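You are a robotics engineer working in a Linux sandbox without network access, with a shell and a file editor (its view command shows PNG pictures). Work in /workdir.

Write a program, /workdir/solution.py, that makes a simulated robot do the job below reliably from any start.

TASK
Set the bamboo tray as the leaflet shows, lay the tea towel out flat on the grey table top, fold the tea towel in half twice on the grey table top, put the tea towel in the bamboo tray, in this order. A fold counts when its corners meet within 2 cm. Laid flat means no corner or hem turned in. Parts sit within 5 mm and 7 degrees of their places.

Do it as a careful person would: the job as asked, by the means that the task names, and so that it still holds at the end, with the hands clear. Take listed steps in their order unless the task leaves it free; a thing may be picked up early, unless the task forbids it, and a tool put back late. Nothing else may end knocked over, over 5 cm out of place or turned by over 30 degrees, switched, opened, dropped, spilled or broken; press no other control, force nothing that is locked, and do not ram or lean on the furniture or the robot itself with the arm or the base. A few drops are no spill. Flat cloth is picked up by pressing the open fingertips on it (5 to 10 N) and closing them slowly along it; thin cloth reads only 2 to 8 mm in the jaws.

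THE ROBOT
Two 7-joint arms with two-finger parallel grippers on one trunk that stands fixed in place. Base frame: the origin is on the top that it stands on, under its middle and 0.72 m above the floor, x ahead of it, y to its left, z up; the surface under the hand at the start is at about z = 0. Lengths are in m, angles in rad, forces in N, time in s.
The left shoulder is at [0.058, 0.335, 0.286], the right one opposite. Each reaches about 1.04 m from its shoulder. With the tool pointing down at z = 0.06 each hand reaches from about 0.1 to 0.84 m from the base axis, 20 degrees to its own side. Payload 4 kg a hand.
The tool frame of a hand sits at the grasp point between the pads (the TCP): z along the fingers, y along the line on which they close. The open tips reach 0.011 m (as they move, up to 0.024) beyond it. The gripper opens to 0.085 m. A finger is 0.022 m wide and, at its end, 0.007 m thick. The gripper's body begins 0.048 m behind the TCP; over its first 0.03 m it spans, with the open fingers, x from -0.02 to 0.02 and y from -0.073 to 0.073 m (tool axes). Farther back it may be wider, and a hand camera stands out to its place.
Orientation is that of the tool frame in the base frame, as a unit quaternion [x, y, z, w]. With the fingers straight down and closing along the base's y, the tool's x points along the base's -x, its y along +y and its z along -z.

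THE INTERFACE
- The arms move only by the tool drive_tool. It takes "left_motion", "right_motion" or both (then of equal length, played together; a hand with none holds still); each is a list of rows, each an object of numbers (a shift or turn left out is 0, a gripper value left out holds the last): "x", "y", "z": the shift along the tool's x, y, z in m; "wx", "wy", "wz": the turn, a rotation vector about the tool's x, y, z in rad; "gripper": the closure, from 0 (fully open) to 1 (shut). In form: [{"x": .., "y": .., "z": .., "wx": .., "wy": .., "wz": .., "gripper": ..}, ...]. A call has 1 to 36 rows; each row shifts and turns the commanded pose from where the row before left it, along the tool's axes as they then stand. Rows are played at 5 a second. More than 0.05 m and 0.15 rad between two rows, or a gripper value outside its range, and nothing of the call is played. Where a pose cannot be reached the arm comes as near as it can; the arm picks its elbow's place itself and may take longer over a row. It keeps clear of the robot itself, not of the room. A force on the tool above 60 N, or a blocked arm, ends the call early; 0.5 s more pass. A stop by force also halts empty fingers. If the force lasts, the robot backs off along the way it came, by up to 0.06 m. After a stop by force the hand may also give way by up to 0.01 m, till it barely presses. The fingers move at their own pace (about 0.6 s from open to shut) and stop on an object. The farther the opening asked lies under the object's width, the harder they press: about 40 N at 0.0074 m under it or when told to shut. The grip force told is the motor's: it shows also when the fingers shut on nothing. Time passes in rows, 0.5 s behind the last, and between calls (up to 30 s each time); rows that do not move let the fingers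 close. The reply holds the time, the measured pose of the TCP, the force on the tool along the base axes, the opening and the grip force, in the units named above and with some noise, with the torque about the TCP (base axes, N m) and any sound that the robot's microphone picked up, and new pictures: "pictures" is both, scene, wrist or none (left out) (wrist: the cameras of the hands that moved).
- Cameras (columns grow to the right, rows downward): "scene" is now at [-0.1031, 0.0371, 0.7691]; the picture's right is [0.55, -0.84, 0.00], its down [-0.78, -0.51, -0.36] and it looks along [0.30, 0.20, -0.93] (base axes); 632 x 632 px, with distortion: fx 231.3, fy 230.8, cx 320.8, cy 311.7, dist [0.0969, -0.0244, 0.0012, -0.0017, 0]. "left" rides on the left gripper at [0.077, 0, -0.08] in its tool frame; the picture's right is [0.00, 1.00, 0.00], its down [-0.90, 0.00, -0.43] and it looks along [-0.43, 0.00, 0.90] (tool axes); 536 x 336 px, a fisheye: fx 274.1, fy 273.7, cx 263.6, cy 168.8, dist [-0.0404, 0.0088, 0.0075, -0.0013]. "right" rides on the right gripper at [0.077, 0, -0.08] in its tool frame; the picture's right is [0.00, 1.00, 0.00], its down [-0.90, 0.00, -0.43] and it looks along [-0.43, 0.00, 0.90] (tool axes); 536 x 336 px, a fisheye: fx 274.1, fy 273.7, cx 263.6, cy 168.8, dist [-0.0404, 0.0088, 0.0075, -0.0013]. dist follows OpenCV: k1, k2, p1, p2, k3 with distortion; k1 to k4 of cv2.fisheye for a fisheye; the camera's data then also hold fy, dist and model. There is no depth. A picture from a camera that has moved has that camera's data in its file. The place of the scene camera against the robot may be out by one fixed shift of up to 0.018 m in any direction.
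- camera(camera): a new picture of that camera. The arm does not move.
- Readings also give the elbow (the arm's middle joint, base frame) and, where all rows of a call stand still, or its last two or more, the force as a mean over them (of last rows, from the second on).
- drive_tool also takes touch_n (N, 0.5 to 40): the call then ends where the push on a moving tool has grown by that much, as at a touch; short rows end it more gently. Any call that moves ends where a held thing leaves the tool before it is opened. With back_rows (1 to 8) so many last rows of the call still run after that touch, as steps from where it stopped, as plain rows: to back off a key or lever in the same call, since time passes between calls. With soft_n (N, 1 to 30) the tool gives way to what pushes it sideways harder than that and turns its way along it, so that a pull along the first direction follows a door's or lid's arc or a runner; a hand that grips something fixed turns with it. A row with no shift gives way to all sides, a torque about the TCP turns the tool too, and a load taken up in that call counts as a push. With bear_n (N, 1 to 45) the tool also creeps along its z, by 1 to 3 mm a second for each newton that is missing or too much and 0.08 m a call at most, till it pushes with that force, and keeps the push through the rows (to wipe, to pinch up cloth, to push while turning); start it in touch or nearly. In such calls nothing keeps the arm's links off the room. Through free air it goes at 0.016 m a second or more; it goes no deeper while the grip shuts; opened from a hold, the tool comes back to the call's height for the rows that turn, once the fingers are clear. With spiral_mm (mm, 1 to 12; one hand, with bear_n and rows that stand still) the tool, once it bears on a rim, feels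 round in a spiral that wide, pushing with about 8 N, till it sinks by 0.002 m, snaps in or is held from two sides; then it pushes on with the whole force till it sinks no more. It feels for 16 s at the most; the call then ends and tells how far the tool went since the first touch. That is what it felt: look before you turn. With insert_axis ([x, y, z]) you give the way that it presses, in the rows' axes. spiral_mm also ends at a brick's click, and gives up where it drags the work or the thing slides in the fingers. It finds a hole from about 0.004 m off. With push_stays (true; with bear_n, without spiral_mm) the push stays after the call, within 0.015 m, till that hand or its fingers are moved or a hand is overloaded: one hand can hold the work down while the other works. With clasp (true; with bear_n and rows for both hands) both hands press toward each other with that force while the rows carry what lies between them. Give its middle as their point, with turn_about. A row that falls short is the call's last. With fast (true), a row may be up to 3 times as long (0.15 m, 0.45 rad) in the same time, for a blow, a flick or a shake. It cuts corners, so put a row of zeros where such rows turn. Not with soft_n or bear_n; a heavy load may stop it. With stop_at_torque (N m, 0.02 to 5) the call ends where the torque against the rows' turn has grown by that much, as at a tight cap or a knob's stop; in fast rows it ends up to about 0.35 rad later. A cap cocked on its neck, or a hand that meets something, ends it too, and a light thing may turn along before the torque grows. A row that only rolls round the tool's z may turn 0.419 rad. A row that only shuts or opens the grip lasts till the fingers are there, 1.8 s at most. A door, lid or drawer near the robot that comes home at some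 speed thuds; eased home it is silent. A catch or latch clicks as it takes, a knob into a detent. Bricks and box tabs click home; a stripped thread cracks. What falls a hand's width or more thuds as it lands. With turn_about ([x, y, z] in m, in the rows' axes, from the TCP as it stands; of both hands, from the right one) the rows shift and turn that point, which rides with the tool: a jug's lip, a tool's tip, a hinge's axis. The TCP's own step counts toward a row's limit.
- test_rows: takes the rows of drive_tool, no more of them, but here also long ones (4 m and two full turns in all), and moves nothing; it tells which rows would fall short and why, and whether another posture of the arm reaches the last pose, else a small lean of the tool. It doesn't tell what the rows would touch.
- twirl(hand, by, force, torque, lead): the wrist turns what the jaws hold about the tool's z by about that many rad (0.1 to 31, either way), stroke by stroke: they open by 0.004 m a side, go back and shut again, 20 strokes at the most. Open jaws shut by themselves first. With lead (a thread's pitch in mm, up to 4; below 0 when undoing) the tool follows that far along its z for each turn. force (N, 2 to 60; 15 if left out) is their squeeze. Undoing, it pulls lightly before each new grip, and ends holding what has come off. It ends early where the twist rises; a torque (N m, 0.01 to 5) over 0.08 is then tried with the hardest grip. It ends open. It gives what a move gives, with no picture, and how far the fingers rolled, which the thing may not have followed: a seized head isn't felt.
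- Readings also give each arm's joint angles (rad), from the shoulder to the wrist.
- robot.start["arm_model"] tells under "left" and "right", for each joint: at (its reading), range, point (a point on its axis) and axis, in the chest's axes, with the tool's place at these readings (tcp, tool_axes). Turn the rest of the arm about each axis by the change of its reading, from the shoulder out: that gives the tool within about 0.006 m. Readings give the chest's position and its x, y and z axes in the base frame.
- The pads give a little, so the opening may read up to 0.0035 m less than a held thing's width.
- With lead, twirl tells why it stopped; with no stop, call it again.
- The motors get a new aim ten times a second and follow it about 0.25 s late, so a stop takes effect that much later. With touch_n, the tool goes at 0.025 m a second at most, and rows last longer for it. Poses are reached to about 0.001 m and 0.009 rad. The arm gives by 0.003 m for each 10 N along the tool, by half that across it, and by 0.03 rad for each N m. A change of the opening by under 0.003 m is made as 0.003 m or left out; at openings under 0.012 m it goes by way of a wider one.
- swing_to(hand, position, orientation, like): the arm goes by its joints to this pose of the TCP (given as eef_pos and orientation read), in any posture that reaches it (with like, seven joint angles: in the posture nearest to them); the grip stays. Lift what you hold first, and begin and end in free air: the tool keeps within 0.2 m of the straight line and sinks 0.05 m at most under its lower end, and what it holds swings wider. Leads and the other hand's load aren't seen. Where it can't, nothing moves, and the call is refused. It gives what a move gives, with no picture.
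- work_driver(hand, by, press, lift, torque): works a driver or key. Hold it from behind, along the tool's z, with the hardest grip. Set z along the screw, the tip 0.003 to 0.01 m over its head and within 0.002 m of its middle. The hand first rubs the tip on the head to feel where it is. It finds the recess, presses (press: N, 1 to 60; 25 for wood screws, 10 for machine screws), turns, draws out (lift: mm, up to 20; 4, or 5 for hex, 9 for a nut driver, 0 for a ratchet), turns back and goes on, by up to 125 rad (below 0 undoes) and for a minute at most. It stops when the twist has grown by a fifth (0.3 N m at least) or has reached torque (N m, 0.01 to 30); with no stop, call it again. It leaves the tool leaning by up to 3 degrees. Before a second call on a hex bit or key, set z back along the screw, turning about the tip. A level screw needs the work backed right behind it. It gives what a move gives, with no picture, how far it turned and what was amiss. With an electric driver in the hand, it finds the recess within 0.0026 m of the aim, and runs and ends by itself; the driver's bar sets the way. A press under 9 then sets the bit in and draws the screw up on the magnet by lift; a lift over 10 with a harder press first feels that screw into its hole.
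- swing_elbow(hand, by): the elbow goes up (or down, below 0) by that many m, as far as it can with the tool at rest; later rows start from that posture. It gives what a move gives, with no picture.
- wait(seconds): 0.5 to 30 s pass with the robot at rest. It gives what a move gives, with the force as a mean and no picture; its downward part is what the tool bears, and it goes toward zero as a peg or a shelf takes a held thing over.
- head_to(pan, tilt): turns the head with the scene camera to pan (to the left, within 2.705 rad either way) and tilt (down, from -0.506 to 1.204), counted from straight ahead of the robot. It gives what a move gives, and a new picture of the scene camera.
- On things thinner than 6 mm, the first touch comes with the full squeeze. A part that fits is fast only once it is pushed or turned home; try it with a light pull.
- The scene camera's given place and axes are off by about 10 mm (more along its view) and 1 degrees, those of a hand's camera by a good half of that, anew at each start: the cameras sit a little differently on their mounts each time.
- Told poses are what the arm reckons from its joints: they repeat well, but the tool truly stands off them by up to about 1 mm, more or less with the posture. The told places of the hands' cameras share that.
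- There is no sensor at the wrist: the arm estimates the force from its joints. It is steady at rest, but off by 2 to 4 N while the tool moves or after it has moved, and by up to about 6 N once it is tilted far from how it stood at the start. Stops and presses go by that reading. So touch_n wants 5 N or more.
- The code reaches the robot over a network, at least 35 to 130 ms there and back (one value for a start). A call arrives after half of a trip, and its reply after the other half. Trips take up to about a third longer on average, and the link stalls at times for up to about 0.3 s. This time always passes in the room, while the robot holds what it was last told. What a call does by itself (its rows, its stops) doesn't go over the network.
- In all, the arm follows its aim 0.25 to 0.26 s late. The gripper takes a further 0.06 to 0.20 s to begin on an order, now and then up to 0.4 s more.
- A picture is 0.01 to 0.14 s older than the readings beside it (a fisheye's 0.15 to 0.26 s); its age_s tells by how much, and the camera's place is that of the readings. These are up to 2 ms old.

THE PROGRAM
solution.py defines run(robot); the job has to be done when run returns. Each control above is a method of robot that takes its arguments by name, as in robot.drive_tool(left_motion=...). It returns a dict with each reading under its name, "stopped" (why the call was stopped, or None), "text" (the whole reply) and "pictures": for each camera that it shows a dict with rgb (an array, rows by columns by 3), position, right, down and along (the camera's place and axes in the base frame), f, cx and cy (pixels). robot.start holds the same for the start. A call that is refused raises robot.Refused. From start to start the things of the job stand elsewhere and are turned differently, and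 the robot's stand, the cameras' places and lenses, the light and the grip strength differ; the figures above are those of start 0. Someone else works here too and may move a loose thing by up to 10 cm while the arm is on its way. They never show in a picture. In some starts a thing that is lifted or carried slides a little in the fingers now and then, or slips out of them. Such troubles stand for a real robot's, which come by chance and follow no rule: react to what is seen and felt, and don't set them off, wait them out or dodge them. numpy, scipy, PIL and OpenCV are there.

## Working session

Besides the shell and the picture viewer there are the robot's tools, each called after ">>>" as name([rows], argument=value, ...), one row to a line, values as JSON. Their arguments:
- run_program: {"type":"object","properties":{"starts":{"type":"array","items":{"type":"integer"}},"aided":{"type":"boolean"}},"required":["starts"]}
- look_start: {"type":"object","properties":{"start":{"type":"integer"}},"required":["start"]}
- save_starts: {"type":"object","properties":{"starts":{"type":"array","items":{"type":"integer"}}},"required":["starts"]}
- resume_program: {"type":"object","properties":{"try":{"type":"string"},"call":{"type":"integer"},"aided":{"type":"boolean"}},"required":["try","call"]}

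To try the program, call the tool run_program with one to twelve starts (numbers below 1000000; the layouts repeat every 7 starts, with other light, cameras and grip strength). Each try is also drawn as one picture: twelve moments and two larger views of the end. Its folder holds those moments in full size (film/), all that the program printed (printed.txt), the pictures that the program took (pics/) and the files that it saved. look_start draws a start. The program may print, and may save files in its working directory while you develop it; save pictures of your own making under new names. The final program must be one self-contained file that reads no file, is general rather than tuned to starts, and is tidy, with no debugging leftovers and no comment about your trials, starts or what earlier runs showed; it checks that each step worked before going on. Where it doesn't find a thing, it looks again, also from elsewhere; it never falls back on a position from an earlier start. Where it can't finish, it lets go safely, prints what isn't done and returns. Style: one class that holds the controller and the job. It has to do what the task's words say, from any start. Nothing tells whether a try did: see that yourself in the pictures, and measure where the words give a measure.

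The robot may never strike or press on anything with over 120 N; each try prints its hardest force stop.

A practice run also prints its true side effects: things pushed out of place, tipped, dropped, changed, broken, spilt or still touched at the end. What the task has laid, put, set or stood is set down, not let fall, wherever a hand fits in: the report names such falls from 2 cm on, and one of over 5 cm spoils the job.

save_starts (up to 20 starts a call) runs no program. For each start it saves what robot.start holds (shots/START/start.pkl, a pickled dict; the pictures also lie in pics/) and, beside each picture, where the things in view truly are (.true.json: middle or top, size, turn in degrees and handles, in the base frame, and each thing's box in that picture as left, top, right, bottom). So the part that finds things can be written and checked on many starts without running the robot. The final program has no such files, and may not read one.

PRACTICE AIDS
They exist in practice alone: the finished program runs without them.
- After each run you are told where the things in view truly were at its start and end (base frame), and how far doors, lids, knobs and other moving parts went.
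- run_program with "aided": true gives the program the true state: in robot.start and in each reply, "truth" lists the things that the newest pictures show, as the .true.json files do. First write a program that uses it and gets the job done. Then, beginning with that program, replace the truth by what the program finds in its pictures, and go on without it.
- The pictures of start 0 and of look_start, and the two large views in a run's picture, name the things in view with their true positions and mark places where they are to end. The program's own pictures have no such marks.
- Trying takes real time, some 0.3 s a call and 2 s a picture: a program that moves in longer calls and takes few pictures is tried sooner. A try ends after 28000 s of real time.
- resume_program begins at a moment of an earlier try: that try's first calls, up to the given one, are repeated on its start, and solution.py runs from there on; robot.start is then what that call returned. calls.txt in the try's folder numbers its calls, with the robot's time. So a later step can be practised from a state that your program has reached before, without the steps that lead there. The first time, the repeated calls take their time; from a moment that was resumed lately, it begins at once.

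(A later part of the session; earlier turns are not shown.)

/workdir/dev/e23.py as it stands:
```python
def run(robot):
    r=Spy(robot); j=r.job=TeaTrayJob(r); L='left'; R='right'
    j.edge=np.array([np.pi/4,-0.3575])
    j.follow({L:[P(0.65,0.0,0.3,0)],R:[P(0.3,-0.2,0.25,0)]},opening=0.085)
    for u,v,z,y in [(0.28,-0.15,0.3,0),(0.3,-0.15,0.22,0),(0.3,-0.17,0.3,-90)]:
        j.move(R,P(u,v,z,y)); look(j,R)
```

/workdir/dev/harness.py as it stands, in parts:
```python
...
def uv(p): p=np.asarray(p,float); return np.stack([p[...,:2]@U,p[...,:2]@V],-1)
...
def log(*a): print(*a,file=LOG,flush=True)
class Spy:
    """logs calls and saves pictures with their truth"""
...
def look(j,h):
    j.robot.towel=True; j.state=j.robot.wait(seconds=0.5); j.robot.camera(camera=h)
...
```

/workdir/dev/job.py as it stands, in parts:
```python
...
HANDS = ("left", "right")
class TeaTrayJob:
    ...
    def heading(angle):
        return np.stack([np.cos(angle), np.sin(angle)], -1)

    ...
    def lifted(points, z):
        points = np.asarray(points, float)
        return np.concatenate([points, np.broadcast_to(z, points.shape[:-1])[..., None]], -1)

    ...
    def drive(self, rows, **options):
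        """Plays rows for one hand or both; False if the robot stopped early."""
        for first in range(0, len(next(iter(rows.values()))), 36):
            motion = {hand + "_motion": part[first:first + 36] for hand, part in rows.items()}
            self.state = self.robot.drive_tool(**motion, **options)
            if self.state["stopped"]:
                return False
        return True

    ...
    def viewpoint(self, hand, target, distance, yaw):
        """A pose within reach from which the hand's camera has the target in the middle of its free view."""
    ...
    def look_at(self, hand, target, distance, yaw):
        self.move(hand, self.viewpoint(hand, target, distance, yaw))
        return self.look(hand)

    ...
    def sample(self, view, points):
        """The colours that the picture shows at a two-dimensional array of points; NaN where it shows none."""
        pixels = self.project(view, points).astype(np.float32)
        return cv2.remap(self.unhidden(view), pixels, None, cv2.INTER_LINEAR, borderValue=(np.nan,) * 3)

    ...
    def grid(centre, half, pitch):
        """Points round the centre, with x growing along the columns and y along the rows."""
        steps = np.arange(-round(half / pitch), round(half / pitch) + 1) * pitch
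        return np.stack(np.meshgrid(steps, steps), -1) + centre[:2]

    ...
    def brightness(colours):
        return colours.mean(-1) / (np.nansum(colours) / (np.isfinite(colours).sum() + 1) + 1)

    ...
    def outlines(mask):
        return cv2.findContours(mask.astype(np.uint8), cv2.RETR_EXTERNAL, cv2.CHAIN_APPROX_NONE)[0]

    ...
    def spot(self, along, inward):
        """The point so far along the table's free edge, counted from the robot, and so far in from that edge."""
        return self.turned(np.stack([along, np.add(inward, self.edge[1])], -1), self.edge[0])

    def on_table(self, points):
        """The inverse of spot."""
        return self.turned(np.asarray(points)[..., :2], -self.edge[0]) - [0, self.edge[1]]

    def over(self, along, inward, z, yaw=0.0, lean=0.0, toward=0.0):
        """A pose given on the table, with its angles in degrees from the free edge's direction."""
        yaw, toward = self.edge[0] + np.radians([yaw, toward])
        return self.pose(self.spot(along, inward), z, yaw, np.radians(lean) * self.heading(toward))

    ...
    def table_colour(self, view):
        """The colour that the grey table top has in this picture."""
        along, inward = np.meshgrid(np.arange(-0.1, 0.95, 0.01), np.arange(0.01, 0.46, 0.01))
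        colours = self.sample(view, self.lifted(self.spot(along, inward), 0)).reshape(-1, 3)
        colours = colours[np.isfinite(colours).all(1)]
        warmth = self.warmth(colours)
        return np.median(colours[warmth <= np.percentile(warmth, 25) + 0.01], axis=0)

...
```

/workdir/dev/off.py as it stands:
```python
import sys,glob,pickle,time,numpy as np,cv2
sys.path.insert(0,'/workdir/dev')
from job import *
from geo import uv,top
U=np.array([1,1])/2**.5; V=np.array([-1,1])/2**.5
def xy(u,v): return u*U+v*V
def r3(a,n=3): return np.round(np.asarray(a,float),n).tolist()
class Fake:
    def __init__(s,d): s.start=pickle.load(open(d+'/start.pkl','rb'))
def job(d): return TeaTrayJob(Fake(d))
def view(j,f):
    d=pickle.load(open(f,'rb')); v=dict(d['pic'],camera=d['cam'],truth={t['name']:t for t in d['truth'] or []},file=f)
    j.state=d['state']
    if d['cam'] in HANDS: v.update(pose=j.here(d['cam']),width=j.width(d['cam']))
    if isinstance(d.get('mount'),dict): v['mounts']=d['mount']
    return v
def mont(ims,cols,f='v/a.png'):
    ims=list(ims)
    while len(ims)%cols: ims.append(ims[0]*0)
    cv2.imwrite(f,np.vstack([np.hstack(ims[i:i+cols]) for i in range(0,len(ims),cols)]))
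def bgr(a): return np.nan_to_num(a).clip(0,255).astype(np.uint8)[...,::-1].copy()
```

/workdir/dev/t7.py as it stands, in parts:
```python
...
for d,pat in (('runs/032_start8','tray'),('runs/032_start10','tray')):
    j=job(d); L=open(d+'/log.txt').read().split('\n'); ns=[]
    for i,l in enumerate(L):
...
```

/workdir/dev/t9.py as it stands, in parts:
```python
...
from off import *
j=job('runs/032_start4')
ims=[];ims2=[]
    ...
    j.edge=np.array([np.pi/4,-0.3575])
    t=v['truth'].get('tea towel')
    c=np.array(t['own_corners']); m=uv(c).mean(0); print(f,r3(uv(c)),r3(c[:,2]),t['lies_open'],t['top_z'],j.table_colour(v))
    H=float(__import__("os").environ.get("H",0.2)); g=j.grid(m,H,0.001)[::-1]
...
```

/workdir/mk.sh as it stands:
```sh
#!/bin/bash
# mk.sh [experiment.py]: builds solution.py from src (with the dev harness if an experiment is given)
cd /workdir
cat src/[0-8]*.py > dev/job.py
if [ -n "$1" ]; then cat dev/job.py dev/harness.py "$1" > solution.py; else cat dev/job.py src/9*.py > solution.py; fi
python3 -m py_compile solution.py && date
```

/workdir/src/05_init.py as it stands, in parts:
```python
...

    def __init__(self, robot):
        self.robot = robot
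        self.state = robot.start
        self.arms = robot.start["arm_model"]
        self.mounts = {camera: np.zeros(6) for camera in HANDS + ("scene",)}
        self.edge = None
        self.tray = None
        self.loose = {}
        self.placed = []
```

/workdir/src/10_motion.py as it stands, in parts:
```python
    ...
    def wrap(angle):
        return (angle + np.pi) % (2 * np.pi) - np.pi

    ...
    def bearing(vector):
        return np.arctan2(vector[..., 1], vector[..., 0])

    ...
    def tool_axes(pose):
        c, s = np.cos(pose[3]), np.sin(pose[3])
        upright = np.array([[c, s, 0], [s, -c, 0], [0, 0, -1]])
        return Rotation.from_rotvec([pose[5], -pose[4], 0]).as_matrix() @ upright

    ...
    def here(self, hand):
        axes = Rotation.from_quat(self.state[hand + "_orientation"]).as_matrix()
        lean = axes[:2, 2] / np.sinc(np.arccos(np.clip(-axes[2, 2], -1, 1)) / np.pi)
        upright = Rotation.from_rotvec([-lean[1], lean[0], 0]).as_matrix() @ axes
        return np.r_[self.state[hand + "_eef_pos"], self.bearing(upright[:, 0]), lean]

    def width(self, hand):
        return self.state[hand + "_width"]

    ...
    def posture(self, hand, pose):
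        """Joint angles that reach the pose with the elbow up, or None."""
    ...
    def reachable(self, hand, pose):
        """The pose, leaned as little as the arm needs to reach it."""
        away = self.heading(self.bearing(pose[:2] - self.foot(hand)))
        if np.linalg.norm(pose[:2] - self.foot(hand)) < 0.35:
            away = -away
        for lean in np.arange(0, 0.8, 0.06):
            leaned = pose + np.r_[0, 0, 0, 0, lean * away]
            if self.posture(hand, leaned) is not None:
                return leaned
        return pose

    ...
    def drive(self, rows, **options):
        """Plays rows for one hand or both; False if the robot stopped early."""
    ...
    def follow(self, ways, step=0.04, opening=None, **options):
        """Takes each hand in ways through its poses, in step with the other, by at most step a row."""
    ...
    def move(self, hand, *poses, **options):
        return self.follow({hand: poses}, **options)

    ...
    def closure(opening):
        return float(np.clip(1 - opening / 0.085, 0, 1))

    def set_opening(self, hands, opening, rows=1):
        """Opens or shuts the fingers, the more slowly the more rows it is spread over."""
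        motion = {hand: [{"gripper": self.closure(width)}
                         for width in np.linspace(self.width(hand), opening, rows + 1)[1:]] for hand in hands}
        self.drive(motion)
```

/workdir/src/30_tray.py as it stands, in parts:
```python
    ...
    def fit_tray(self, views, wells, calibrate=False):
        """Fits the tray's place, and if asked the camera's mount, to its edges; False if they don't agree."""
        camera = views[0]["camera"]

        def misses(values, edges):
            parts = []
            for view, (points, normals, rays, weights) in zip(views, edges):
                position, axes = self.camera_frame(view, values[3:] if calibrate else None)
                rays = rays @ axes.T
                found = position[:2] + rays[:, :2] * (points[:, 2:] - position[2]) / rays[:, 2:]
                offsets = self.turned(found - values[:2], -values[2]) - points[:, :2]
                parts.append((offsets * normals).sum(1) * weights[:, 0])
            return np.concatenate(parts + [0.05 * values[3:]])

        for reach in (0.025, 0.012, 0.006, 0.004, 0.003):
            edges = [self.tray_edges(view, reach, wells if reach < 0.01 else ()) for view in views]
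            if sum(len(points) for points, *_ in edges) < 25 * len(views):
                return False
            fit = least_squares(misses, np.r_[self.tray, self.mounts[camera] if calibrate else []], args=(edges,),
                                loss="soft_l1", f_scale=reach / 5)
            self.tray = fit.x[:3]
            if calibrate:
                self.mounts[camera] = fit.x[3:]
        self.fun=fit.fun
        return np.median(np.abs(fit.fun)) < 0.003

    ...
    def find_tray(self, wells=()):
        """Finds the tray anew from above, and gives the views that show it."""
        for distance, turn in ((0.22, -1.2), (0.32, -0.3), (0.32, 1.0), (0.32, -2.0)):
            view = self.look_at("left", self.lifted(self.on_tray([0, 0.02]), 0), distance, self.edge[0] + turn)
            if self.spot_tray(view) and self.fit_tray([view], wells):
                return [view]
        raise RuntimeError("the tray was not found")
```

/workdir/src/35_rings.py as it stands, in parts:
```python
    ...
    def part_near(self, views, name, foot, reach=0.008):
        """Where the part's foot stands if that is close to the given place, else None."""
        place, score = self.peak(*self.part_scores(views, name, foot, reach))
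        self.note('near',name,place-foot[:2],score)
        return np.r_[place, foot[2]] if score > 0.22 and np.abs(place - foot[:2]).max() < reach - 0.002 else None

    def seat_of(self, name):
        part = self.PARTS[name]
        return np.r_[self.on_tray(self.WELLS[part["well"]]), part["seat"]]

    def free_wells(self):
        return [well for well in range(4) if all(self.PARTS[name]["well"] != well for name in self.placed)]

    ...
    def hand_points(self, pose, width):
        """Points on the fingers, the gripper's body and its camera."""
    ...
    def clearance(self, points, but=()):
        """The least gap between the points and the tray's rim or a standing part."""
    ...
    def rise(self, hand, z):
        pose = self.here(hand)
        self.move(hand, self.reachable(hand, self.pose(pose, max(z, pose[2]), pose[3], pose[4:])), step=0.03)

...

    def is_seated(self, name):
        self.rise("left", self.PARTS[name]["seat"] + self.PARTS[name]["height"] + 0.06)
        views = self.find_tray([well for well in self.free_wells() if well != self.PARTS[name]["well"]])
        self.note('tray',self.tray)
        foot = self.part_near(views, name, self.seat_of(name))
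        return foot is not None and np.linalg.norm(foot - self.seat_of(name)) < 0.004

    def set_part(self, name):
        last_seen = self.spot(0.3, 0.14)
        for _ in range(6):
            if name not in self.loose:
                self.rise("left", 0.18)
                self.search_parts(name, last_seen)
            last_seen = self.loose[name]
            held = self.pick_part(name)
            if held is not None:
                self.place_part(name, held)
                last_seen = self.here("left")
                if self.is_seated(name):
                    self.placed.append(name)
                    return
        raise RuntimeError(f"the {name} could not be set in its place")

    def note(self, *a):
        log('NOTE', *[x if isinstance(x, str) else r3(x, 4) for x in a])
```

View /workdir/v/a.png

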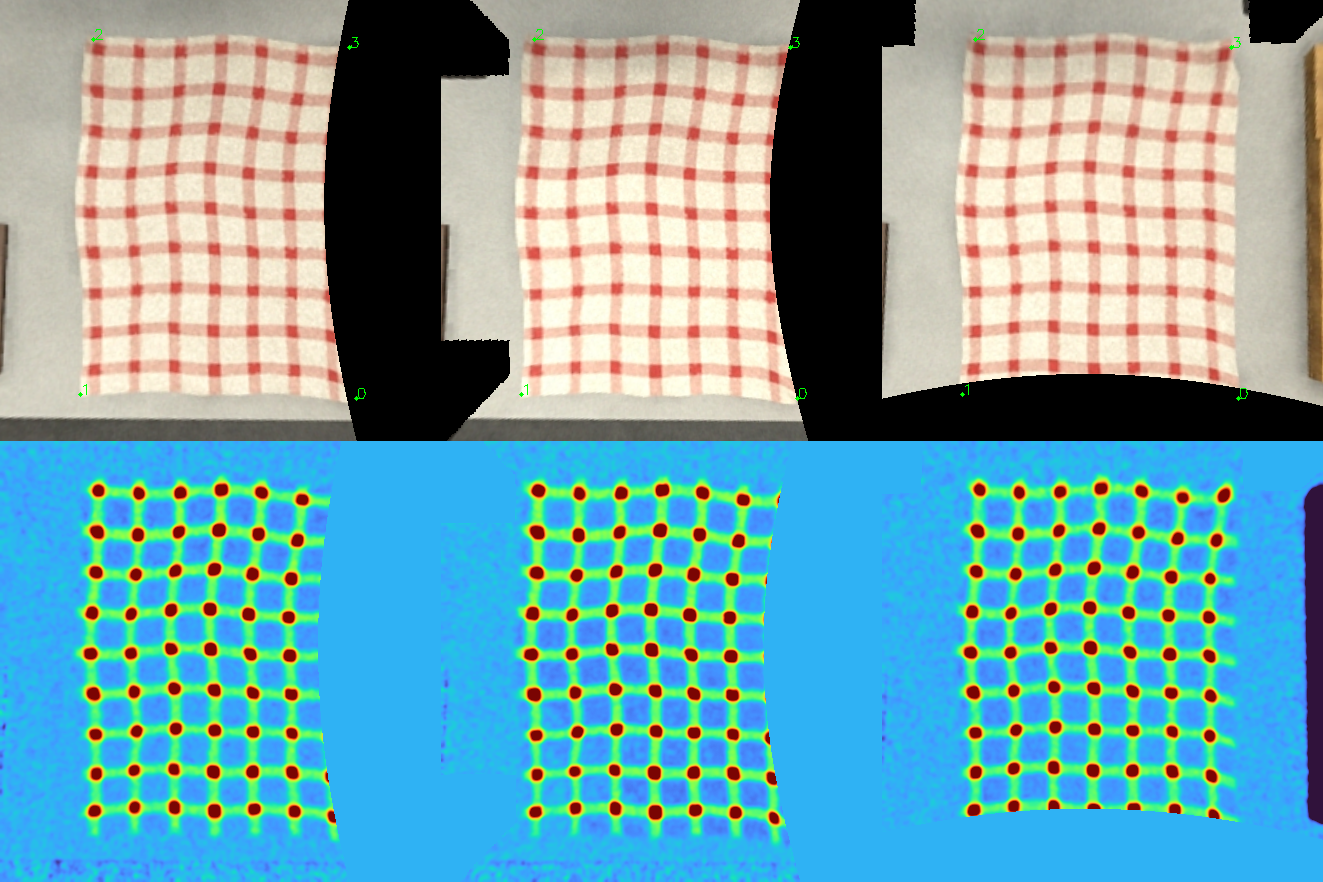

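```bash
cd /workdir && python3 - <<'E'
import re
s=open('src/05_init.py').read()
s=s.replace('''    def __init__(self, robot):''','''    # The towel's stripes cross in a lattice of this pitch and count; maps of it have this pixel.
    PITCH, LATTICE, PIXEL = 0.04, (9, 7), 0.002

    def __init__(self, robot):''')
open('src/05_init.py','w').write(s)
E
cat > src/50_cloth.py <<'E'

    # ------------------------------------------------------------------ seeing the towel

    def towel_map(self, views, centre, half):
        """The table round the centre from above: its points, their redness (1 on a crossing) and their brightness."""
        points = self.grid(centre, half, self.PIXEL)
        colours = np.nan
        for view in views:
            seen = np.log((self.sample(view, self.lifted(points, 0.003)) + 10) / (self.table_colour(view) + 10))
            colours = np.where(np.isnan(colours), seen, colours)
        red = ndimage.gaussian_filter(np.minimum(colours @ [1, -2.5, 1.5], colours @ [1, -1, 0]), 0.8)
        smooth = ndimage.gaussian_filter(np.nan_to_num(red), 1)
        peaks = (smooth == ndimage.maximum_filter(smooth, 9)) & (smooth > 0.3)
        if peaks.sum() < 3:
            return None
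        level = np.percentile(red[peaks & np.isfinite(red)], 70)
        weights = np.maximum(smooth - 0.45 * level, 0)
        sums = [ndimage.uniform_filter(weights * part, 7) for part in (points[..., 0], points[..., 1], 1)]
        peaks &= smooth > 0.55 * level
        towel = dict(points=points, red=red / level, light=colours[..., 0],
                     dots=np.column_stack(sums[:2] and [part[peaks] / sums[2][peaks] for part in sums[:2]]))
        self.trace_stripes(towel)
        return towel

    def map_values(self, towel, layer, points):
        columns, rows = np.moveaxis((points - towel["points"][0, 0]) / self.PIXEL, -1, 0)
        return ndimage.map_coordinates(towel[layer], [rows, columns], order=1, cval=np.nan)

    def trace_stripes(self, towel):
        """Adds to the map the four stripes of each crossing, which of them end at a hem, and the towel's area."""
        dots, radii = towel["dots"], np.arange(0.0, 0.062, 0.001)
        fan = self.heading(np.radians(np.arange(0, 360, 4)))
        rays = self.map_values(towel, "red", dots[:, None, None] + fan[:, None] * radii[:, None])
        lines = np.nan_to_num(rays[..., 10:30]).clip(0, 0.35).sum(-1).reshape(-1, 2, 45).sum(1)
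        first = lines.argmax(1)
        across = first[:, None] + np.arange(16, 30)
        second = first + 16 + np.take_along_axis(lines, across % 45, 1).argmax(1)
        picks = np.column_stack([first, second, first + 45, second + 45]) % 90
        ways, rays = fan[picks], np.take_along_axis(rays, picks[..., None], 1)
        lengths = radii[np.argmax(~(rays > 0.14) | (radii == radii[-1]), -1)]

        ends = dots[:, None] + ways * lengths[..., None]
        patch = self.grid(np.zeros(2), 0.008, 0.004).reshape(-1, 2)
        beyond = self.map_values(towel, "red", (ends + 0.016 * ways)[:, :, None] + patch).max(-1)
        free = (lengths > 0.008) & (lengths < 0.031) & (beyond < 0.14)
        hems = np.zeros_like(free)
        for dot, arm in np.argwhere(free):
            offsets = dots - dots[dot]
            beside = (np.abs(np.linalg.norm(offsets, axis=1) - self.PITCH) < 0.009) & \
                     (np.abs(offsets @ ways[dot, arm]) < 0.016)
            alike = free & (ways @ ways[dot, arm] > 0.85) & (np.abs(lengths - lengths[dot, arm]) < 0.007)
            hems[dot, arm] = alike[beside].any()

        near = np.linalg.norm(towel["points"][:, :, None] - dots, axis=-1).min(-1) < 0.06
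        stripes = ndimage.binary_opening(near & (towel["red"] > 0.14))
        apart = ndimage.distance_transform_edt(~stripes) * self.PIXEL > 0.025
        area = ndimage.binary_fill_holes(ndimage.distance_transform_edt(~apart) * self.PIXEL > 0.025)
        towel.update(ways=ways, lengths=lengths, hems=hems, area=area)
E
sed -i 's/np.column_stack(sums\[:2\] and \[part/np.column_stack([part/' src/50_cloth.py
cat > dev/tv.py <<'E'
import sys,os; sys.path.insert(0,'/workdir/dev')
from off import *
def draw(j,v,H=0.23,m=None,res=0.001,extra=None):
    t=v['truth'].get('tea towel'); c=None if t is None else np.array(t['own_corners'])
    if m is None: m=uv(c).mean(0)
    g=j.grid(np.array(m),H,res)[::-1]
    im=bgr(j.sample(v,j.lifted(g[...,:1]*U+g[...,1:]*V,0.003)))
    im=(im*(170/max(60,j.table_colour(v).mean()))).clip(0,255).astype(np.uint8)
    px=lambda p:(int(round((uv(p)[0]-m[0]+H)/res)),int(round((m[1]+H-uv(p)[1])/res)))
    tm=j.towel_map([v],xy(*m),H+0.06)
    if tm is not None:
        for o in j.outlines(tm['area']):
            pts=tm['points'][o[:,0,1],o[:,0,0]]; cv2.polylines(im,[np.array([px(p) for p in pts])],True,(0,200,200),1)
        for d,w,l,h in zip(tm['dots'],tm['ways'],tm['lengths'],tm['hems']):
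            cv2.circle(im,px(d),5 if h.sum()>1 else 1,(255,0,0) if h.sum()>1 else (0,0,0),-1)
            for k in range(4):
                if h[k]: cv2.line(im,px(d),px(d+w[k]*l[k]),(255,0,0),2)
    if c is not None:
        for k,p in enumerate(c): cv2.circle(im,px(p),2,(0,160,0),-1); cv2.putText(im,str(k),px(p),0,0.5,(0,160,0),2)
    if extra: extra(im,px,tm)
    return im,tm
def load(j,f):
    v=view(j,f); j.mounts=v.get('mounts') or {c:np.zeros(6) for c in j.mounts}
    d=pickle.load(open(f,'rb')); j.edge=d.get('edge') if d.get('edge') is not None else np.array([np.pi/4,-0.3575])
    if d.get('tray') is not None: j.tray=d['tray']
    return v
if __name__=='__main__':
    j=job('runs/032_start4'); ims=[]
    for f in sys.argv[2:]:
        t0=time.time(); im,tm=draw(j,load(j,f),H=0.21,res=0.0011); ims.append(im); print(f,None if tm is None else (len(tm['dots']),tm['hems'].sum()),round(time.time()-t0,2))
    mont(ims,int(sys.argv[1]))
E
./mk.sh dev/e23.py; python3 dev/tv.py 4 $(ls runs/032_start4/p0*left.pkl | tail -3|head -2) $(ls runs/032_start11/p0*left.pkl | tail -2) runs/016_start5/p0020_right.pkl runs/017_start5/p0016_right.pkl runs/019_start5/p0019_right.pkl runs/033_start5/p0010_right.pkl runs/019_start5/p003[58]_right.pkl runs/018_start5/p00{20,52}_right.pkl
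```

```text
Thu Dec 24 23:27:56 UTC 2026
runs/032_start4/p0182_left.pkl (26, np.int64(4)) 0.17
runs/032_start4/p0185_left.pkl (24, np.int64(12)) 0.1
runs/032_start11/p0252_left.pkl (25, np.int64(12)) 0.1
runs/032_start11/p0255_left.pkl (15, np.int64(7)) 0.07
runs/016_start5/p0020_right.pkl (29, np.int64(11)) 0.12
runs/017_start5/p0016_right.pkl (15, np.int64(1)) 0.07
runs/019_start5/p0019_right.pkl (29, np.int64(13)) 0.1
runs/033_start5/p0010_right.pkl (62, np.int64(20)) 0.27
runs/019_start5/p0035_right.pkl (19, np.int64(10)) 0.09
runs/019_start5/p0038_right.pkl (5, np.int64(0)) 0.05
runs/018_start5/p0020_right.pkl (3, np.int64(0)) 0.05
runs/018_start5/p0052_right.pkl (3, np.int64(0)) 0.05
```

View /workdir/v/a.png

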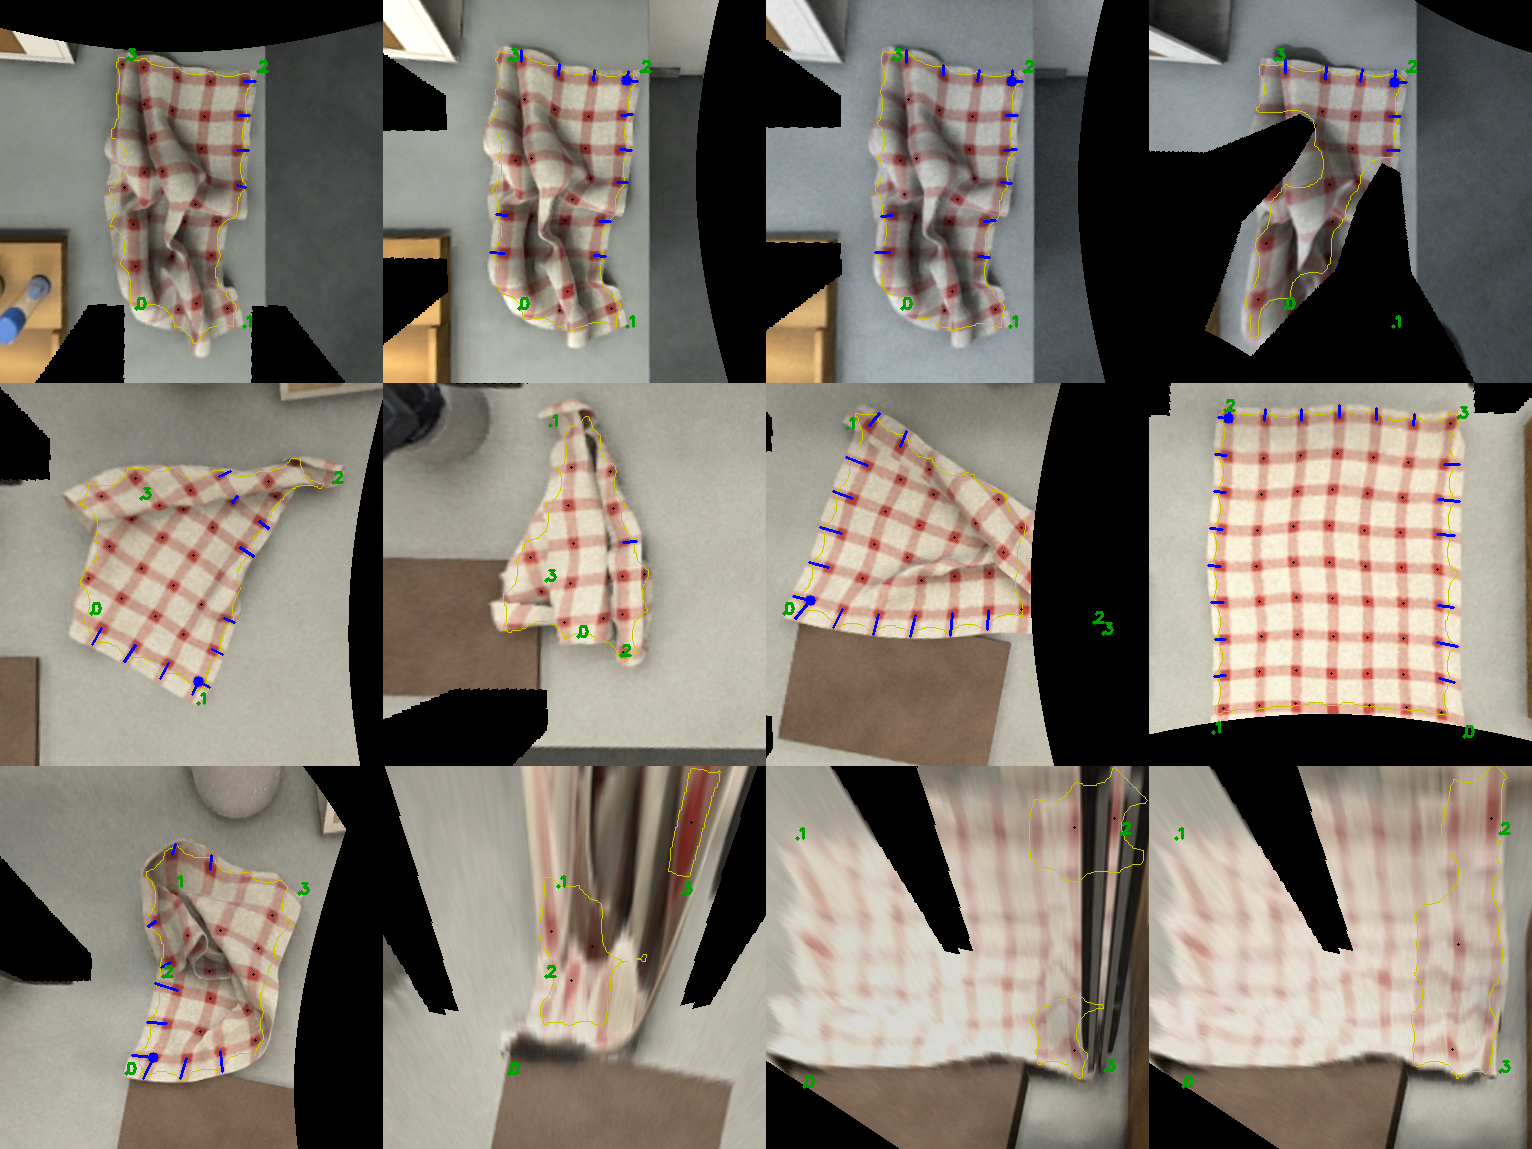

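```bash
cd /workdir && python3 - <<'E'
s=open('src/35_rings.py').read()
a=s.index('    def is_seated(self, name):'); b=s.index('    def set_part(self, name):')
s=s[:a]+'''    def is_seated(self, name):
        """Looks at the part from close above, and at the tray from afar."""
        part, seat, yaw = self.PARTS[name], self.seat_of(name), self.here("left")[3]
        high = max(0.135, seat[2] + part["height"] + 0.06)
        self.rise("left", high)
        for turn in (0, 1.5):
            facing = yaw - turn * np.sign(self.wrap(yaw - self.outward("left", self.here("left"))))
            self.move("left", self.pose(seat[:2] - 0.012 * self.heading(facing), high, facing), opening=0.085)
            view = self.look("left")
            self.find_tray([well for well in self.free_wells() if well != part["well"]])
            seat = self.seat_of(name)
            foot = self.part_near([view], name, seat)
            if foot is not None and np.linalg.norm(foot - seat) < 0.0045:
                return True
        return False

'''+s[b:]
open('src/35_rings.py','w').write(s)
s=open('src/30_tray.py').read()
s=s.replace('''        """Finds the tray anew from above, and gives the views that show it."""''','''        """Finds the tray anew from above."""''').replace("                return [view]\n        raise RuntimeError(\"the tray was not found\")","                return\n        raise RuntimeError(\"the tray was not found\")").replace("        self.fun=fit.fun\n","")
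open('src/30_tray.py','w').write(s)
s=open('src/10_motion.py').read()
s=s.replace("for lean in np.arange(0, 0.8, 0.06):","for lean in np.arange(0, 1.1, 0.06):")
open('src/10_motion.py','w').write(s)
E
cat >> src/50_cloth.py <<'E'

    def hem_points(self, towel, inset):
        """For each crossing next to a hem: a point so far in from its hems, and their outward directions."""
        border = towel["hems"].any(1)
        ways = towel["ways"] * towel["hems"][..., None]
        return (towel["dots"] + (ways * (towel["lengths"] - inset)[..., None]).sum(1))[border], ways[border]

    def rim_points(self, towel):
        """Points a little inside the towel's outline."""
        outline = max(self.outlines(ndimage.binary_erosion(towel["area"], iterations=2)), key=len, default=None)
        return np.zeros((0, 2)) if outline is None else towel["points"][outline[::8, 0, 1], outline[::8, 0, 0]]

    def is_flat(self, towel):
        """Whether all crossings show in their lattice, and all stripes run out to the hems."""
        _, sides, _ = cv2.minAreaRect(towel["dots"].astype(np.float32))
        spread = np.abs(np.sort(sides)[::-1] - self.PITCH * np.subtract(self.LATTICE, 1)).max()
        self.note('flat',len(towel['dots']),spread,towel['hems'].sum())
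        return len(towel["dots"]) == np.prod(self.LATTICE) and spread < 0.025
E
cat > src/55_spread.py <<'E'

    # ------------------------------------------------------------------ spreading the towel

    def park(self, *hands):
        """Takes the hands up and out of the way."""
        spots = {"left": self.over(0.65, 0.35, 0.3), "right": self.over(0.0, -0.15, 0.3, -45)}
        ways = {}
        for hand in hands:
            pose = self.here(hand)
            ways[hand] = [self.reachable(hand, self.pose(pose, max(pose[2], 0.2), pose[3], pose[4:])), spots[hand]]
        self.follow(ways, opening=0.085)

    def see_towel(self):
        """The map of the free part of the table, or None if the towel doesn't show there."""
        middle = self.spot(0.31, 0.2)
        self.rise("right", 0.15)
        self.move("right", self.viewpoint("right", self.lifted(middle, 0), 0.36, self.edge[0]), opening=0.085)
        return self.towel_map([self.look("right")], middle, 0.34)

    def can_pinch(self, hand, point, yaw):
        pose = self.reachable(hand, self.pose(point, 0.024, yaw))
        return self.posture(hand, pose) is not None and self.clearance(self.hand_points(pose, 0.04)) > 0.006

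    def pinch(self, poses):
        """Presses the open fingertips on the cloth and closes them slowly along it; False if a hand has none."""
        def at(*heights):
            return {hand: [self.reachable(hand, self.pose(pose, z, pose[3])) for z in heights]
                    for hand, pose in poses.items()}

        self.follow(at(0.2, 0.07, 0.038), opening=self.PINCH)
        self.follow(at(0.029), step=0.004, touch_n=5)
        closing = [{"gripper": self.closure(width)} for width in np.linspace(self.PINCH, 0, 5)[1:]]
        self.drive({hand: [{}] * 3 + closing + [{}] for hand in poses}, bear_n=8)
        if all(self.has_cloth(hand) for hand in poses):
            return True
        self.let_go(list(poses))
        return False

    def has_cloth(self, hand):
        return 0.0012 < self.width(hand) < 0.03

    def let_go(self, hands, opening=0.04):
        """Opens the fingers a little and draws them back along their length."""
        self.set_opening(hands, opening, rows=2)
        self.follow({hand: [self.here(hand) - np.r_[0.05 * self.tool_axes(self.here(hand))[:, 2], 0, 0, 0]]
                     for hand in hands}, step=0.02)

    def trail(self, hand):
        """Lays the towel that hangs from one hand across the free table, so that it trails behind the hand."""
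        pose = self.here(hand)
        way = [self.pose(pose, max(pose[2], 0.3), pose[3], pose[4:]), self.over(0.15, 0.02, 0.41, 45),
               self.over(0.18, 0.05, 0.36, 45), self.over(0.31, 0.21, 0.2, 45), self.over(0.42, 0.36, 0.036, 45)]
        self.move(hand, *(self.reachable(hand, pose) for pose in way), step=0.03)
        self.let_go([hand])

    def fetch_towel(self):
        """Finds the towel anywhere on the table, and brings it by one corner high over the tray to the free table."""
        self.park("right")
        self.rise("left", 0.25)
        for along, inward in ((0.89, 0.4), (0.85, 0.15), (0.6, 0.25), (0.85, 0.6), (0.3, 0.3), (0.1, 0.3)):
            target = self.spot(along, inward)
            towel = self.towel_map([self.look_at("left", self.lifted(target, 0), 0.27, self.edge[0])], target, 0.3)
            if towel is not None and len(towel["dots"]) > 5:
                break
        else:
            raise RuntimeError("the tea towel was not found")
        points, ways = self.hem_points(towel, 0.018)
        middle, grips = towel["dots"].mean(0), []
        for point, outward in zip(points, ways):
            grips += [(np.abs(outward).sum(), point, self.bearing(way) + np.pi / 2) for way in outward if way.any()]
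        grips += [(np.linalg.norm(point - middle), point, self.bearing(point - middle)) for point in self.rim_points(towel)]
        for _, point, yaw in sorted(grips, key=lambda grip: -grip[0]):
            outward = self.bearing(point - self.foot("left"))
            yaw = outward + self.wrap(2 * (yaw - outward - 0.5)) / 2 + 0.5
            if self.can_pinch("left", point, yaw):
                break
        else:
            raise RuntimeError("the tea towel lies out of reach")
        if self.pinch({"left": self.pose(point, 0, yaw)}):
            along, inward = self.on_table(middle)
            way = [self.pose(point, 0.1, yaw), self.pose((point + middle) / 2, 0.3, yaw - 0.5),
                   self.over(along - 0.02, inward - 0.05, 0.48, 30), self.over(along - 0.07, 0.18, 0.49),
                   self.over(0.4, 0.11, 0.49)]
            self.move("left", *(self.reachable("left", pose) for pose in way))
            self.trail("left")
        self.park("left")

    def pair(self, middle, z, direction, span, skew):
        """Poses for both hands on a line through the middle, the left one toward the direction, cameras inward."""
        half = span / 2 * self.heading(direction)
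        return {"left": self.reachable("left", self.pose(middle + half, z, direction + np.pi + skew)),
                "right": self.reachable("right", self.pose(middle - half, z, direction + skew))}

    def follow_pairs(self, *pairs, **options):
        return self.follow({hand: [pair[hand] for pair in pairs] for hand in HANDS}, **options)

    def choose_grips(self, towel, chance):
        """The middle, direction, span and skew of the two grips that promise to open the towel best, or None."""
        points, ways = self.hem_points(towel, 0.015)
        rim = self.rim_points(towel)
        points, ways = np.vstack([points, rim]), np.vstack([ways, np.zeros((len(rim), 4, 2))])
        along, inward = self.on_table(points).T
        usable = (along > 0.07) & (along < 0.5) & (inward > 0.004) & (inward < 0.44)
        points, ways = points[usable], ways[usable]
        corners = ways.any(-1).sum(1) > 1
        options = []
        for first, second in zip(*np.triu_indices(len(points), 1)):
            line = points[first] - points[second]
            span, direction = np.linalg.norm(line), self.bearing(line)
            sideways = ways[[first, second]] @ self.heading(direction + np.pi / 2)
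            one_hem = max(sideways.max(1).min(), -sideways.min(1).max()) > 0.8
            score = span + (0.1, 0.25, 0.6)[corners[[first, second]].sum()] + 0.25 * one_hem
            if span > 0.15:
                direction = self.edge[0] + np.pi / 4 + self.wrap(2 * (direction - self.edge[0] - np.pi / 4)) / 2
                options.append((score + chance * self.random.random(), (points[first] + points[second]) / 2, direction, span))
        for score, middle, direction, span in sorted(options, key=lambda option: -option[0])[:60]:
            skew = 0.45 * (span < 0.225)
            if all(self.can_pinch(hand, pose[:2], pose[3])
                   for hand, pose in self.pair(middle, 0.024, direction, span, skew).items()):
                self.note('grips',score,self.on_table(middle),np.degrees(direction-self.edge[0]),span)
                return middle, direction, span, skew
        return None

    def lay_out(self, middle, direction, span, skew):
        """Lifts the towel with both hands, pulls it taut between them and lays it down behind them."""
        if not self.pinch(self.pair(middle, 0.024, direction, span, skew)):
            return
        centre, slant = self.spot(0.3, 0.18), self.edge[0] + np.pi / 4
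        held = self.follow_pairs(self.pair(middle, 0.12, direction, span, skew),
                                 self.pair((middle + centre) / 2, 0.28, (direction + slant) / 2, span, skew),
                                 self.pair(centre, 0.4, slant, span, skew))
        self.follow_pairs(self.pair(centre, 0.4, slant, 0.44, skew), step=0.002, touch_n=5)
        span = np.linalg.norm(self.here("left")[:2] - self.here("right")[:2]) - 0.006
        self.note('span',span,self.width('left'),self.width('right'))
        holders = [hand for hand in HANDS if self.has_cloth(hand)]
        if len(holders) == 2:
            if span > 0.285:
                start, end, direction, drop = self.spot(0.125, 0.195), self.spot(0.42, 0.195), np.pi / 2, 0.27
            else:
                start, end, direction, drop = self.spot(0.3, -0.02), self.spot(0.3, 0.365), 0, 0.35
            way = [(0, drop + 0.04), (0.1, drop + 0.01), (0.3, 0.85 * drop), (0.7, 0.4 * drop), (1, 0.034)]
            self.follow_pairs(*(self.pair(start + part * (end - start), z, self.edge[0] + direction, span, skew)
                                for part, z in way), step=0.03)
            holders = [hand for hand in HANDS if self.has_cloth(hand)]
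        if len(holders) == 1:
            self.park(*set(HANDS) - set(holders))
            self.trail(holders[0])
        else:
            self.let_go(HANDS)

    def spread_towel(self):
        """Picks the towel up and lays it down till it lies flat; gives its map."""
        for attempt in range(9):
            self.park("left")
            towel = self.see_towel()
            if towel is not None and self.is_flat(towel):
                return towel
            grips = None if towel is None else self.choose_grips(towel, 0.02 * attempt)
            if grips is None:
                self.fetch_towel()
            else:
                self.lay_out(*grips)
        raise RuntimeError("the tea towel could not be laid flat")
E
python3 - <<'E'
s=open('/workdir/src/05_init.py').read()
s=s.replace('''(9, 7), 0.002
''','''(9, 7), 0.002
    PINCH = 0.038
''').replace("        self.placed = []\n","        self.placed = []\n        self.random = np.random.default_rng(0)\n")
open('/workdir/src/05_init.py','w').write(s)
E
cat >> dev/harness.py <<'E'
def restore(j,state):
    j.mounts={k:np.array(v) for k,v in state['mount'].items()}; j.edge=np.array(state['edge']); j.tray=np.array(state['tray']); j.placed=list(j.PARTS); j.robot.towel=True
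E
cat > dev/st.py <<'E'
# st.py RUN [call]: prints the job's state at the newest picture up to that call
import sys,glob,pickle,numpy as np
fs=sorted(glob.glob('/workdir/runs/'+sys.argv[1]+'/p0*.pkl')); d=pickle.load(open(fs[-1],'rb'))
print('STATE=',dict(mount={k:np.round(v,5).tolist() for k,v in d['mount'].items()},edge=np.round(d['edge'],5).tolist(),tray=np.round(d['tray'],5).tolist()))
E
(python3 dev/st.py 032_start4; cat <<'E'
def run(robot):
    r=Spy(robot); j=r.job=TeaTrayJob(r); restore(j,STATE)
    j.fetch_towel()
    for i in range(2):
        t=j.see_towel(); j.is_flat(t); j.lay_out(*j.choose_grips(t,0)); j.park('left')
    j.see_towel()
E
) > dev/e24.py; ./mk.sh dev/e24.py
```

```text
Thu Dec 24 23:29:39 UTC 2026
```

>>> resume_program(try="032_start4", call=188, aided=true)

```text
start 4: the program ran to its end; ended at 426 s after 40 calls; force stops 0; side effects: none; picture: runs/034_start4/film.png
truly, at the start (base frame, m): brewing cup middle [0.408, 0.124, 0.037], turned 40.0 degrees; steel infuser middle [0.286, 0.02, 0.032], turned 40.0 degrees; china lid middle [0.408, 0.016, 0.021], turned 40.0 degrees; tasting bowl middle [0.339, -0.042, 0.027], turned 40.0 degrees; sample jar middle [0.471, 0.065, 0.032], turned 40.0 degrees; sand timer middle [0.344, 0.076, 0.042], turned 40.0 degrees; tea towel middle [0.588, 0.655, 0.017], its own corners [[0.648, 0.542, 0.001], [0.746, 0.611, 0.001], [0.558, 0.821, 0.001], [0.446, 0.727, 0.001]], 43% lying open; grey table top top [0.235, 0.289, 0.0], turned -135.0 degrees; bamboo tray top [0.589, 0.309, 0.006], turned 45.0 degrees; short parts board middle [0.373, 0.041, 0.003], turned 40.0 degrees; bamboo tray middle [0.56, 0.338, 0.012], turned 45.0 degrees; tasting leaflet middle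 [0.189, 0.62, 0.133], turned 41.0 degrees
truly, at the end (base frame, m): brewing cup middle [0.413, 0.354, 0.037], turned 69.0 degrees; steel infuser middle [0.413, 0.354, 0.052], turned 89.0 degrees; china lid middle [0.413, 0.355, 0.086], turned 68.0 degrees; tasting bowl middle [0.468, 0.409, 0.027], turned 70.0 degrees; sample jar middle [0.517, 0.459, 0.032], turned 69.0 degrees; sand timer middle [0.554, 0.495, 0.042], turned 69.0 degrees; tea towel middle [0.382, 0.149, 0.003], its own corners [[0.581, 0.016, 0.0], [0.357, 0.03, 0.003], [0.251, 0.342, 0.001], [0.235, 0.066, 0.002]], 62% lying open; grey table top top [0.235, 0.289, 0.0], turned -135.0 degrees; bamboo tray top [0.589, 0.309, 0.006], turned 45.0 degrees; bamboo tray middle [0.56, 0.338, 0.012], turned 45.0 degrees; tasting leaflet middle [0.189, 0.62, 0.133], turned 41.0 degrees
```

```bash
cd /workdir; grep -v " wait " runs/034_start4/log.txt | sed 's/drive_tool//; s/stopped in row \([0-9]*\) (\([a-z]*\) hand): the force on the tool.*/touch\1/; s, q\[[^]]*\],,g' | tr -d ',' | cut -c1-230
cat > dev/ts.py <<'E'
# ts.py cols run...: overview pictures of the towel with detections and chosen grips
import sys; sys.path.insert(0,'/workdir/dev')
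from tv import *
cols=int(sys.argv[1]); res=float(os.environ.get('RES',0.0016)); ims=[]
for R in sys.argv[2:]:
    R='/workdir/runs/'+R; j=job(R); j.note=lambda *a:None; row=[]
    lines=open(R+'/log.txt').read().split('\n')
    for f in sorted(glob.glob(R+'/p0*right.pkl')):
        v=load(j,f); t=v['truth'].get('tea towel'); n=int(f.split('/')[-1][1:5])
        if not t or abs(v['pose'][2]-0.36)>0.01 or abs(uv(v['pose'])[0]-0.35)>0.02: continue
        k=[i for i,l in enumerate(lines) if l.startswith(f'{n} camera')][0]
        g=[l for l in lines[k+1:k+4] if l.startswith('NOTE grips')]
        def extra(im,px,tm):
            if g:
                a=eval('['+g[0].split(' ',2)[2].replace(', ',',').replace(' ',',')+']'); m=j.spot(*a[1]); d=j.heading(np.radians(a[2])+j.edge[0])*a[3]/2
                cv2.circle(im,px(m+d),7,(255,0,255),2); cv2.circle(im,px(m-d),7,(0,255,255),2)
            cv2.putText(im,f"{R[-7:]} {n} {t['lies_open']} z{t['top_z']}",(2,12),0,0.45,(0,0,0),1)
        row.append(draw(j,v,H=0.245,m=(0.3,-0.14),res=res,extra=extra)[0])
    if len(sys.argv)>3:
        row=row[int(os.environ.get('FROM',0)):][:cols]; row+= [np.zeros((int(round(0.245/res))*2+1,)*2+(3,),np.uint8)]*(cols-len(row))
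    ims+=row
mont(ims,cols)
E
python3 dev/ts.py 3 034_start4
```

```text
1  t307/1  r[-0.0012 -0.5102 0.2995] w0.0851 F[-2.4 -0.5 0.5] 
2  t308/2  l[0.9431 0.1568 0.2492] w0.0426 F[-0.3 -2.1 -0.1] 
3  t310/5  l[0.9067 0.0386 0.2707] w0.0426 F[-1.3 0.2 0.5] 
5 camera left towel [[0.841 -0.075 0.001] [0.96 -0.095 0.001] [0.975 0.186 0.001] [0.829 0.199 0.001]] 0.43 0.054
6  t316/11  l[0.9528 0.1677 0.0378] w0.0384 F[-0.8 -2.0 -1.1] 
7  t317/12 {'touch_n': 5} l[0.952 0.1677 0.0283] w0.0384 F[-1.1 -0.6 1.3] 
8  t325/32 {'bear_n': 8} l[0.9541 0.1678 0.0254] w0.0053 F[-1.2 -1.5 8.2] 
9  t332/52  l[0.3996 -0.2494 0.4865] w0.0023 F[0.1 -0.3 0.0] 
10  t339/78  l[0.4163 -0.0001 0.0347] w0.0023 F[1.0 -2.0 3.0] 
11  t341/82  l[0.4164 -0.0004 0.0349] w0.0403 F[0.3 -1.7 2.9] 
12  t342/85  l[0.4188 -0.0029 0.0855] w0.0403 F[0.1 -2.1 0.3] 
13  t344/87  l[0.6511 -0.0098 0.2985] w0.0851 F[-0.5 -2.5 0.8] 
14  t345/88  r[-0.0008 -0.5101 0.2993] w0.0851 F[-2.0 -1.4 0.4] 
15  t349/91  r[0.3493 -0.1608 0.3607] w0.0851 F[-2.2 -2.5 -1.1] 
17 camera right towel [[0.19 -0.263 0.001] [0.257 -0.239 0.003] [0.44 0.027 0.015] [0.328 -0.206 0.014]] 0.36 0.044
NOTE flat 21.0 0.1475 8.0
NOTE grips 0.508 [0.3599 0.2511] 63.8676 0.158
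18  t354/101  l[0.3939 -0.0378 0.038] w0.0376 F[-1.4 0.5 1.5] r[0.3264 -0.1814 0.0376] w0.0384 F[-0.8 -5.2 0.8] 
19  t356/107 {'touch_n': 5} l[0.3945 -0.0377 0.0327] w0.0376 F[-1.0 1.7 -1.4] r[0.3251 -0.1813 0.0324] w0.0384 F[0.6 -3.0 -0.4] touch3
20  t364/138 {'bear_n': 8} l[0.3951 -0.0392 0.026] w0.0 F[-1.1 2.7 7.4] r[0.3267 -0.1819 0.0277] w0.0027 F[-1.4 -5.3 8.1] 
21  t365/144  l[0.3953 -0.0385 0.0245] w0.0399 F[-2.7 2.7 4.0] r[0.3268 -0.1816 0.026] w0.0399 F[1.1 -5.0 4.8] 
22  t366/147  l[0.3947 -0.0382 0.0737] w0.0399 F[-3.0 3.2 -2.6] r[0.326 -0.1819 0.0735] w0.0399 F[-0.5 -5.4 0.7] 
23  t370/150  l[0.65 -0.0134 0.3006] w0.0851 F[-3.2 -2.0 -0.6] 
24  t372/151  r[0.325 -0.1803 0.1502] w0.0399 F[-0.8 -2.4 -0.7] 
25  t375/154  r[0.3504 -0.1613 0.3597] w0.0851 F[-1.9 -1.5 0.5] 
27 camera right towel [[0.192 -0.271 0.001] [0.264 -0.245 0.003] [0.443 0.026 0.005] [0.327 -0.208 0.016]] 0.36 0.044
NOTE flat 24.0 0.1576 7.0
NOTE grips 0.4491 [0.3156 0.2509] 49.6338 0.3491
28  t382/160  l[0.4297 0.0226 0.0376] w0.0384 F[-1.1 -2.7 2.9] r[0.2032 -0.242 0.0374] w0.0384 F[-2.2 -0.8 -0.5] 
29  t383/161 {'touch_n': 5} l[0.4285 0.0231 0.0294] w0.0384 F[-1.6 -2.2 1.0] r[0.2023 -0.2432 0.029] w0.0384 F[-1.7 -1.5 0.8] 
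30  t400/204 {'bear_n': 8} l[0.4282 0.024 0.0258] w0.0015 F[0.0 -1.9 6.7] r[0.2044 -0.2427 0.0253] w0.0027 F[-1.4 0.6 8.5] 
31  t403/215  l[0.4226 -0.0578 0.3967] w0.0015 F[-0.3 -1.7 -0.7] r[0.1752 -0.3039 0.3966] w0.0027 F[-1.7 -0.7 -1.4] 
32  t408/236 {'touch_n': 5} l[0.4556 -0.0267 0.3992] w0.0015 F[-0.6 -3.6 -0.2] r[0.1442 -0.3359 0.3996] w0.0027 F[-2.0 -0.8 -1.7] 
NOTE span 0.4328 0.0015 0.0027
33  t414/258  l[0.4213 0.0512 0.0337] w0.0015 F[-1.9 -3.6 -0.5] r[0.4184 -0.3828 0.0326] w0.0027 F[-2.2 -1.8 -0.9] 
34  t416/262  l[0.4207 0.0512 0.0338] w0.0407 F[-1.8 -2.4 0.8] r[0.4181 -0.383 0.0321] w0.0395 F[-1.6 -2.2 0.2] 
35  t417/265  l[0.4272 0.045 0.0836] w0.0407 F[-1.3 -2.8 -1.0] r[0.4181 -0.3836 0.083] w0.0395 F[-1.7 -0.1 -1.4] 
36  t421/269  l[0.6495 -0.0098 0.3004] w0.0847 F[-0.7 -2.5 1.1] 
37  t422/270  r[0.4181 -0.3835 0.1501] w0.0395 F[-0.8 -0.1 -0.3] 
38  t425/273  r[0.3645 -0.205 0.3172] w0.0851 F[-1.9 -1.0 -0.4]  right hand out of reach approached as far as the arm can: row 11 (row 11: the arm would meet the other arm; short by 0.015 m and 0.07 rad)
40 camera right towel [[0.422 -0.4 0.0] [0.274 -0.231 0.003] [0.419 0.064 0.001] [0.213 -0.12 0.002]] 0.62 0.016
```

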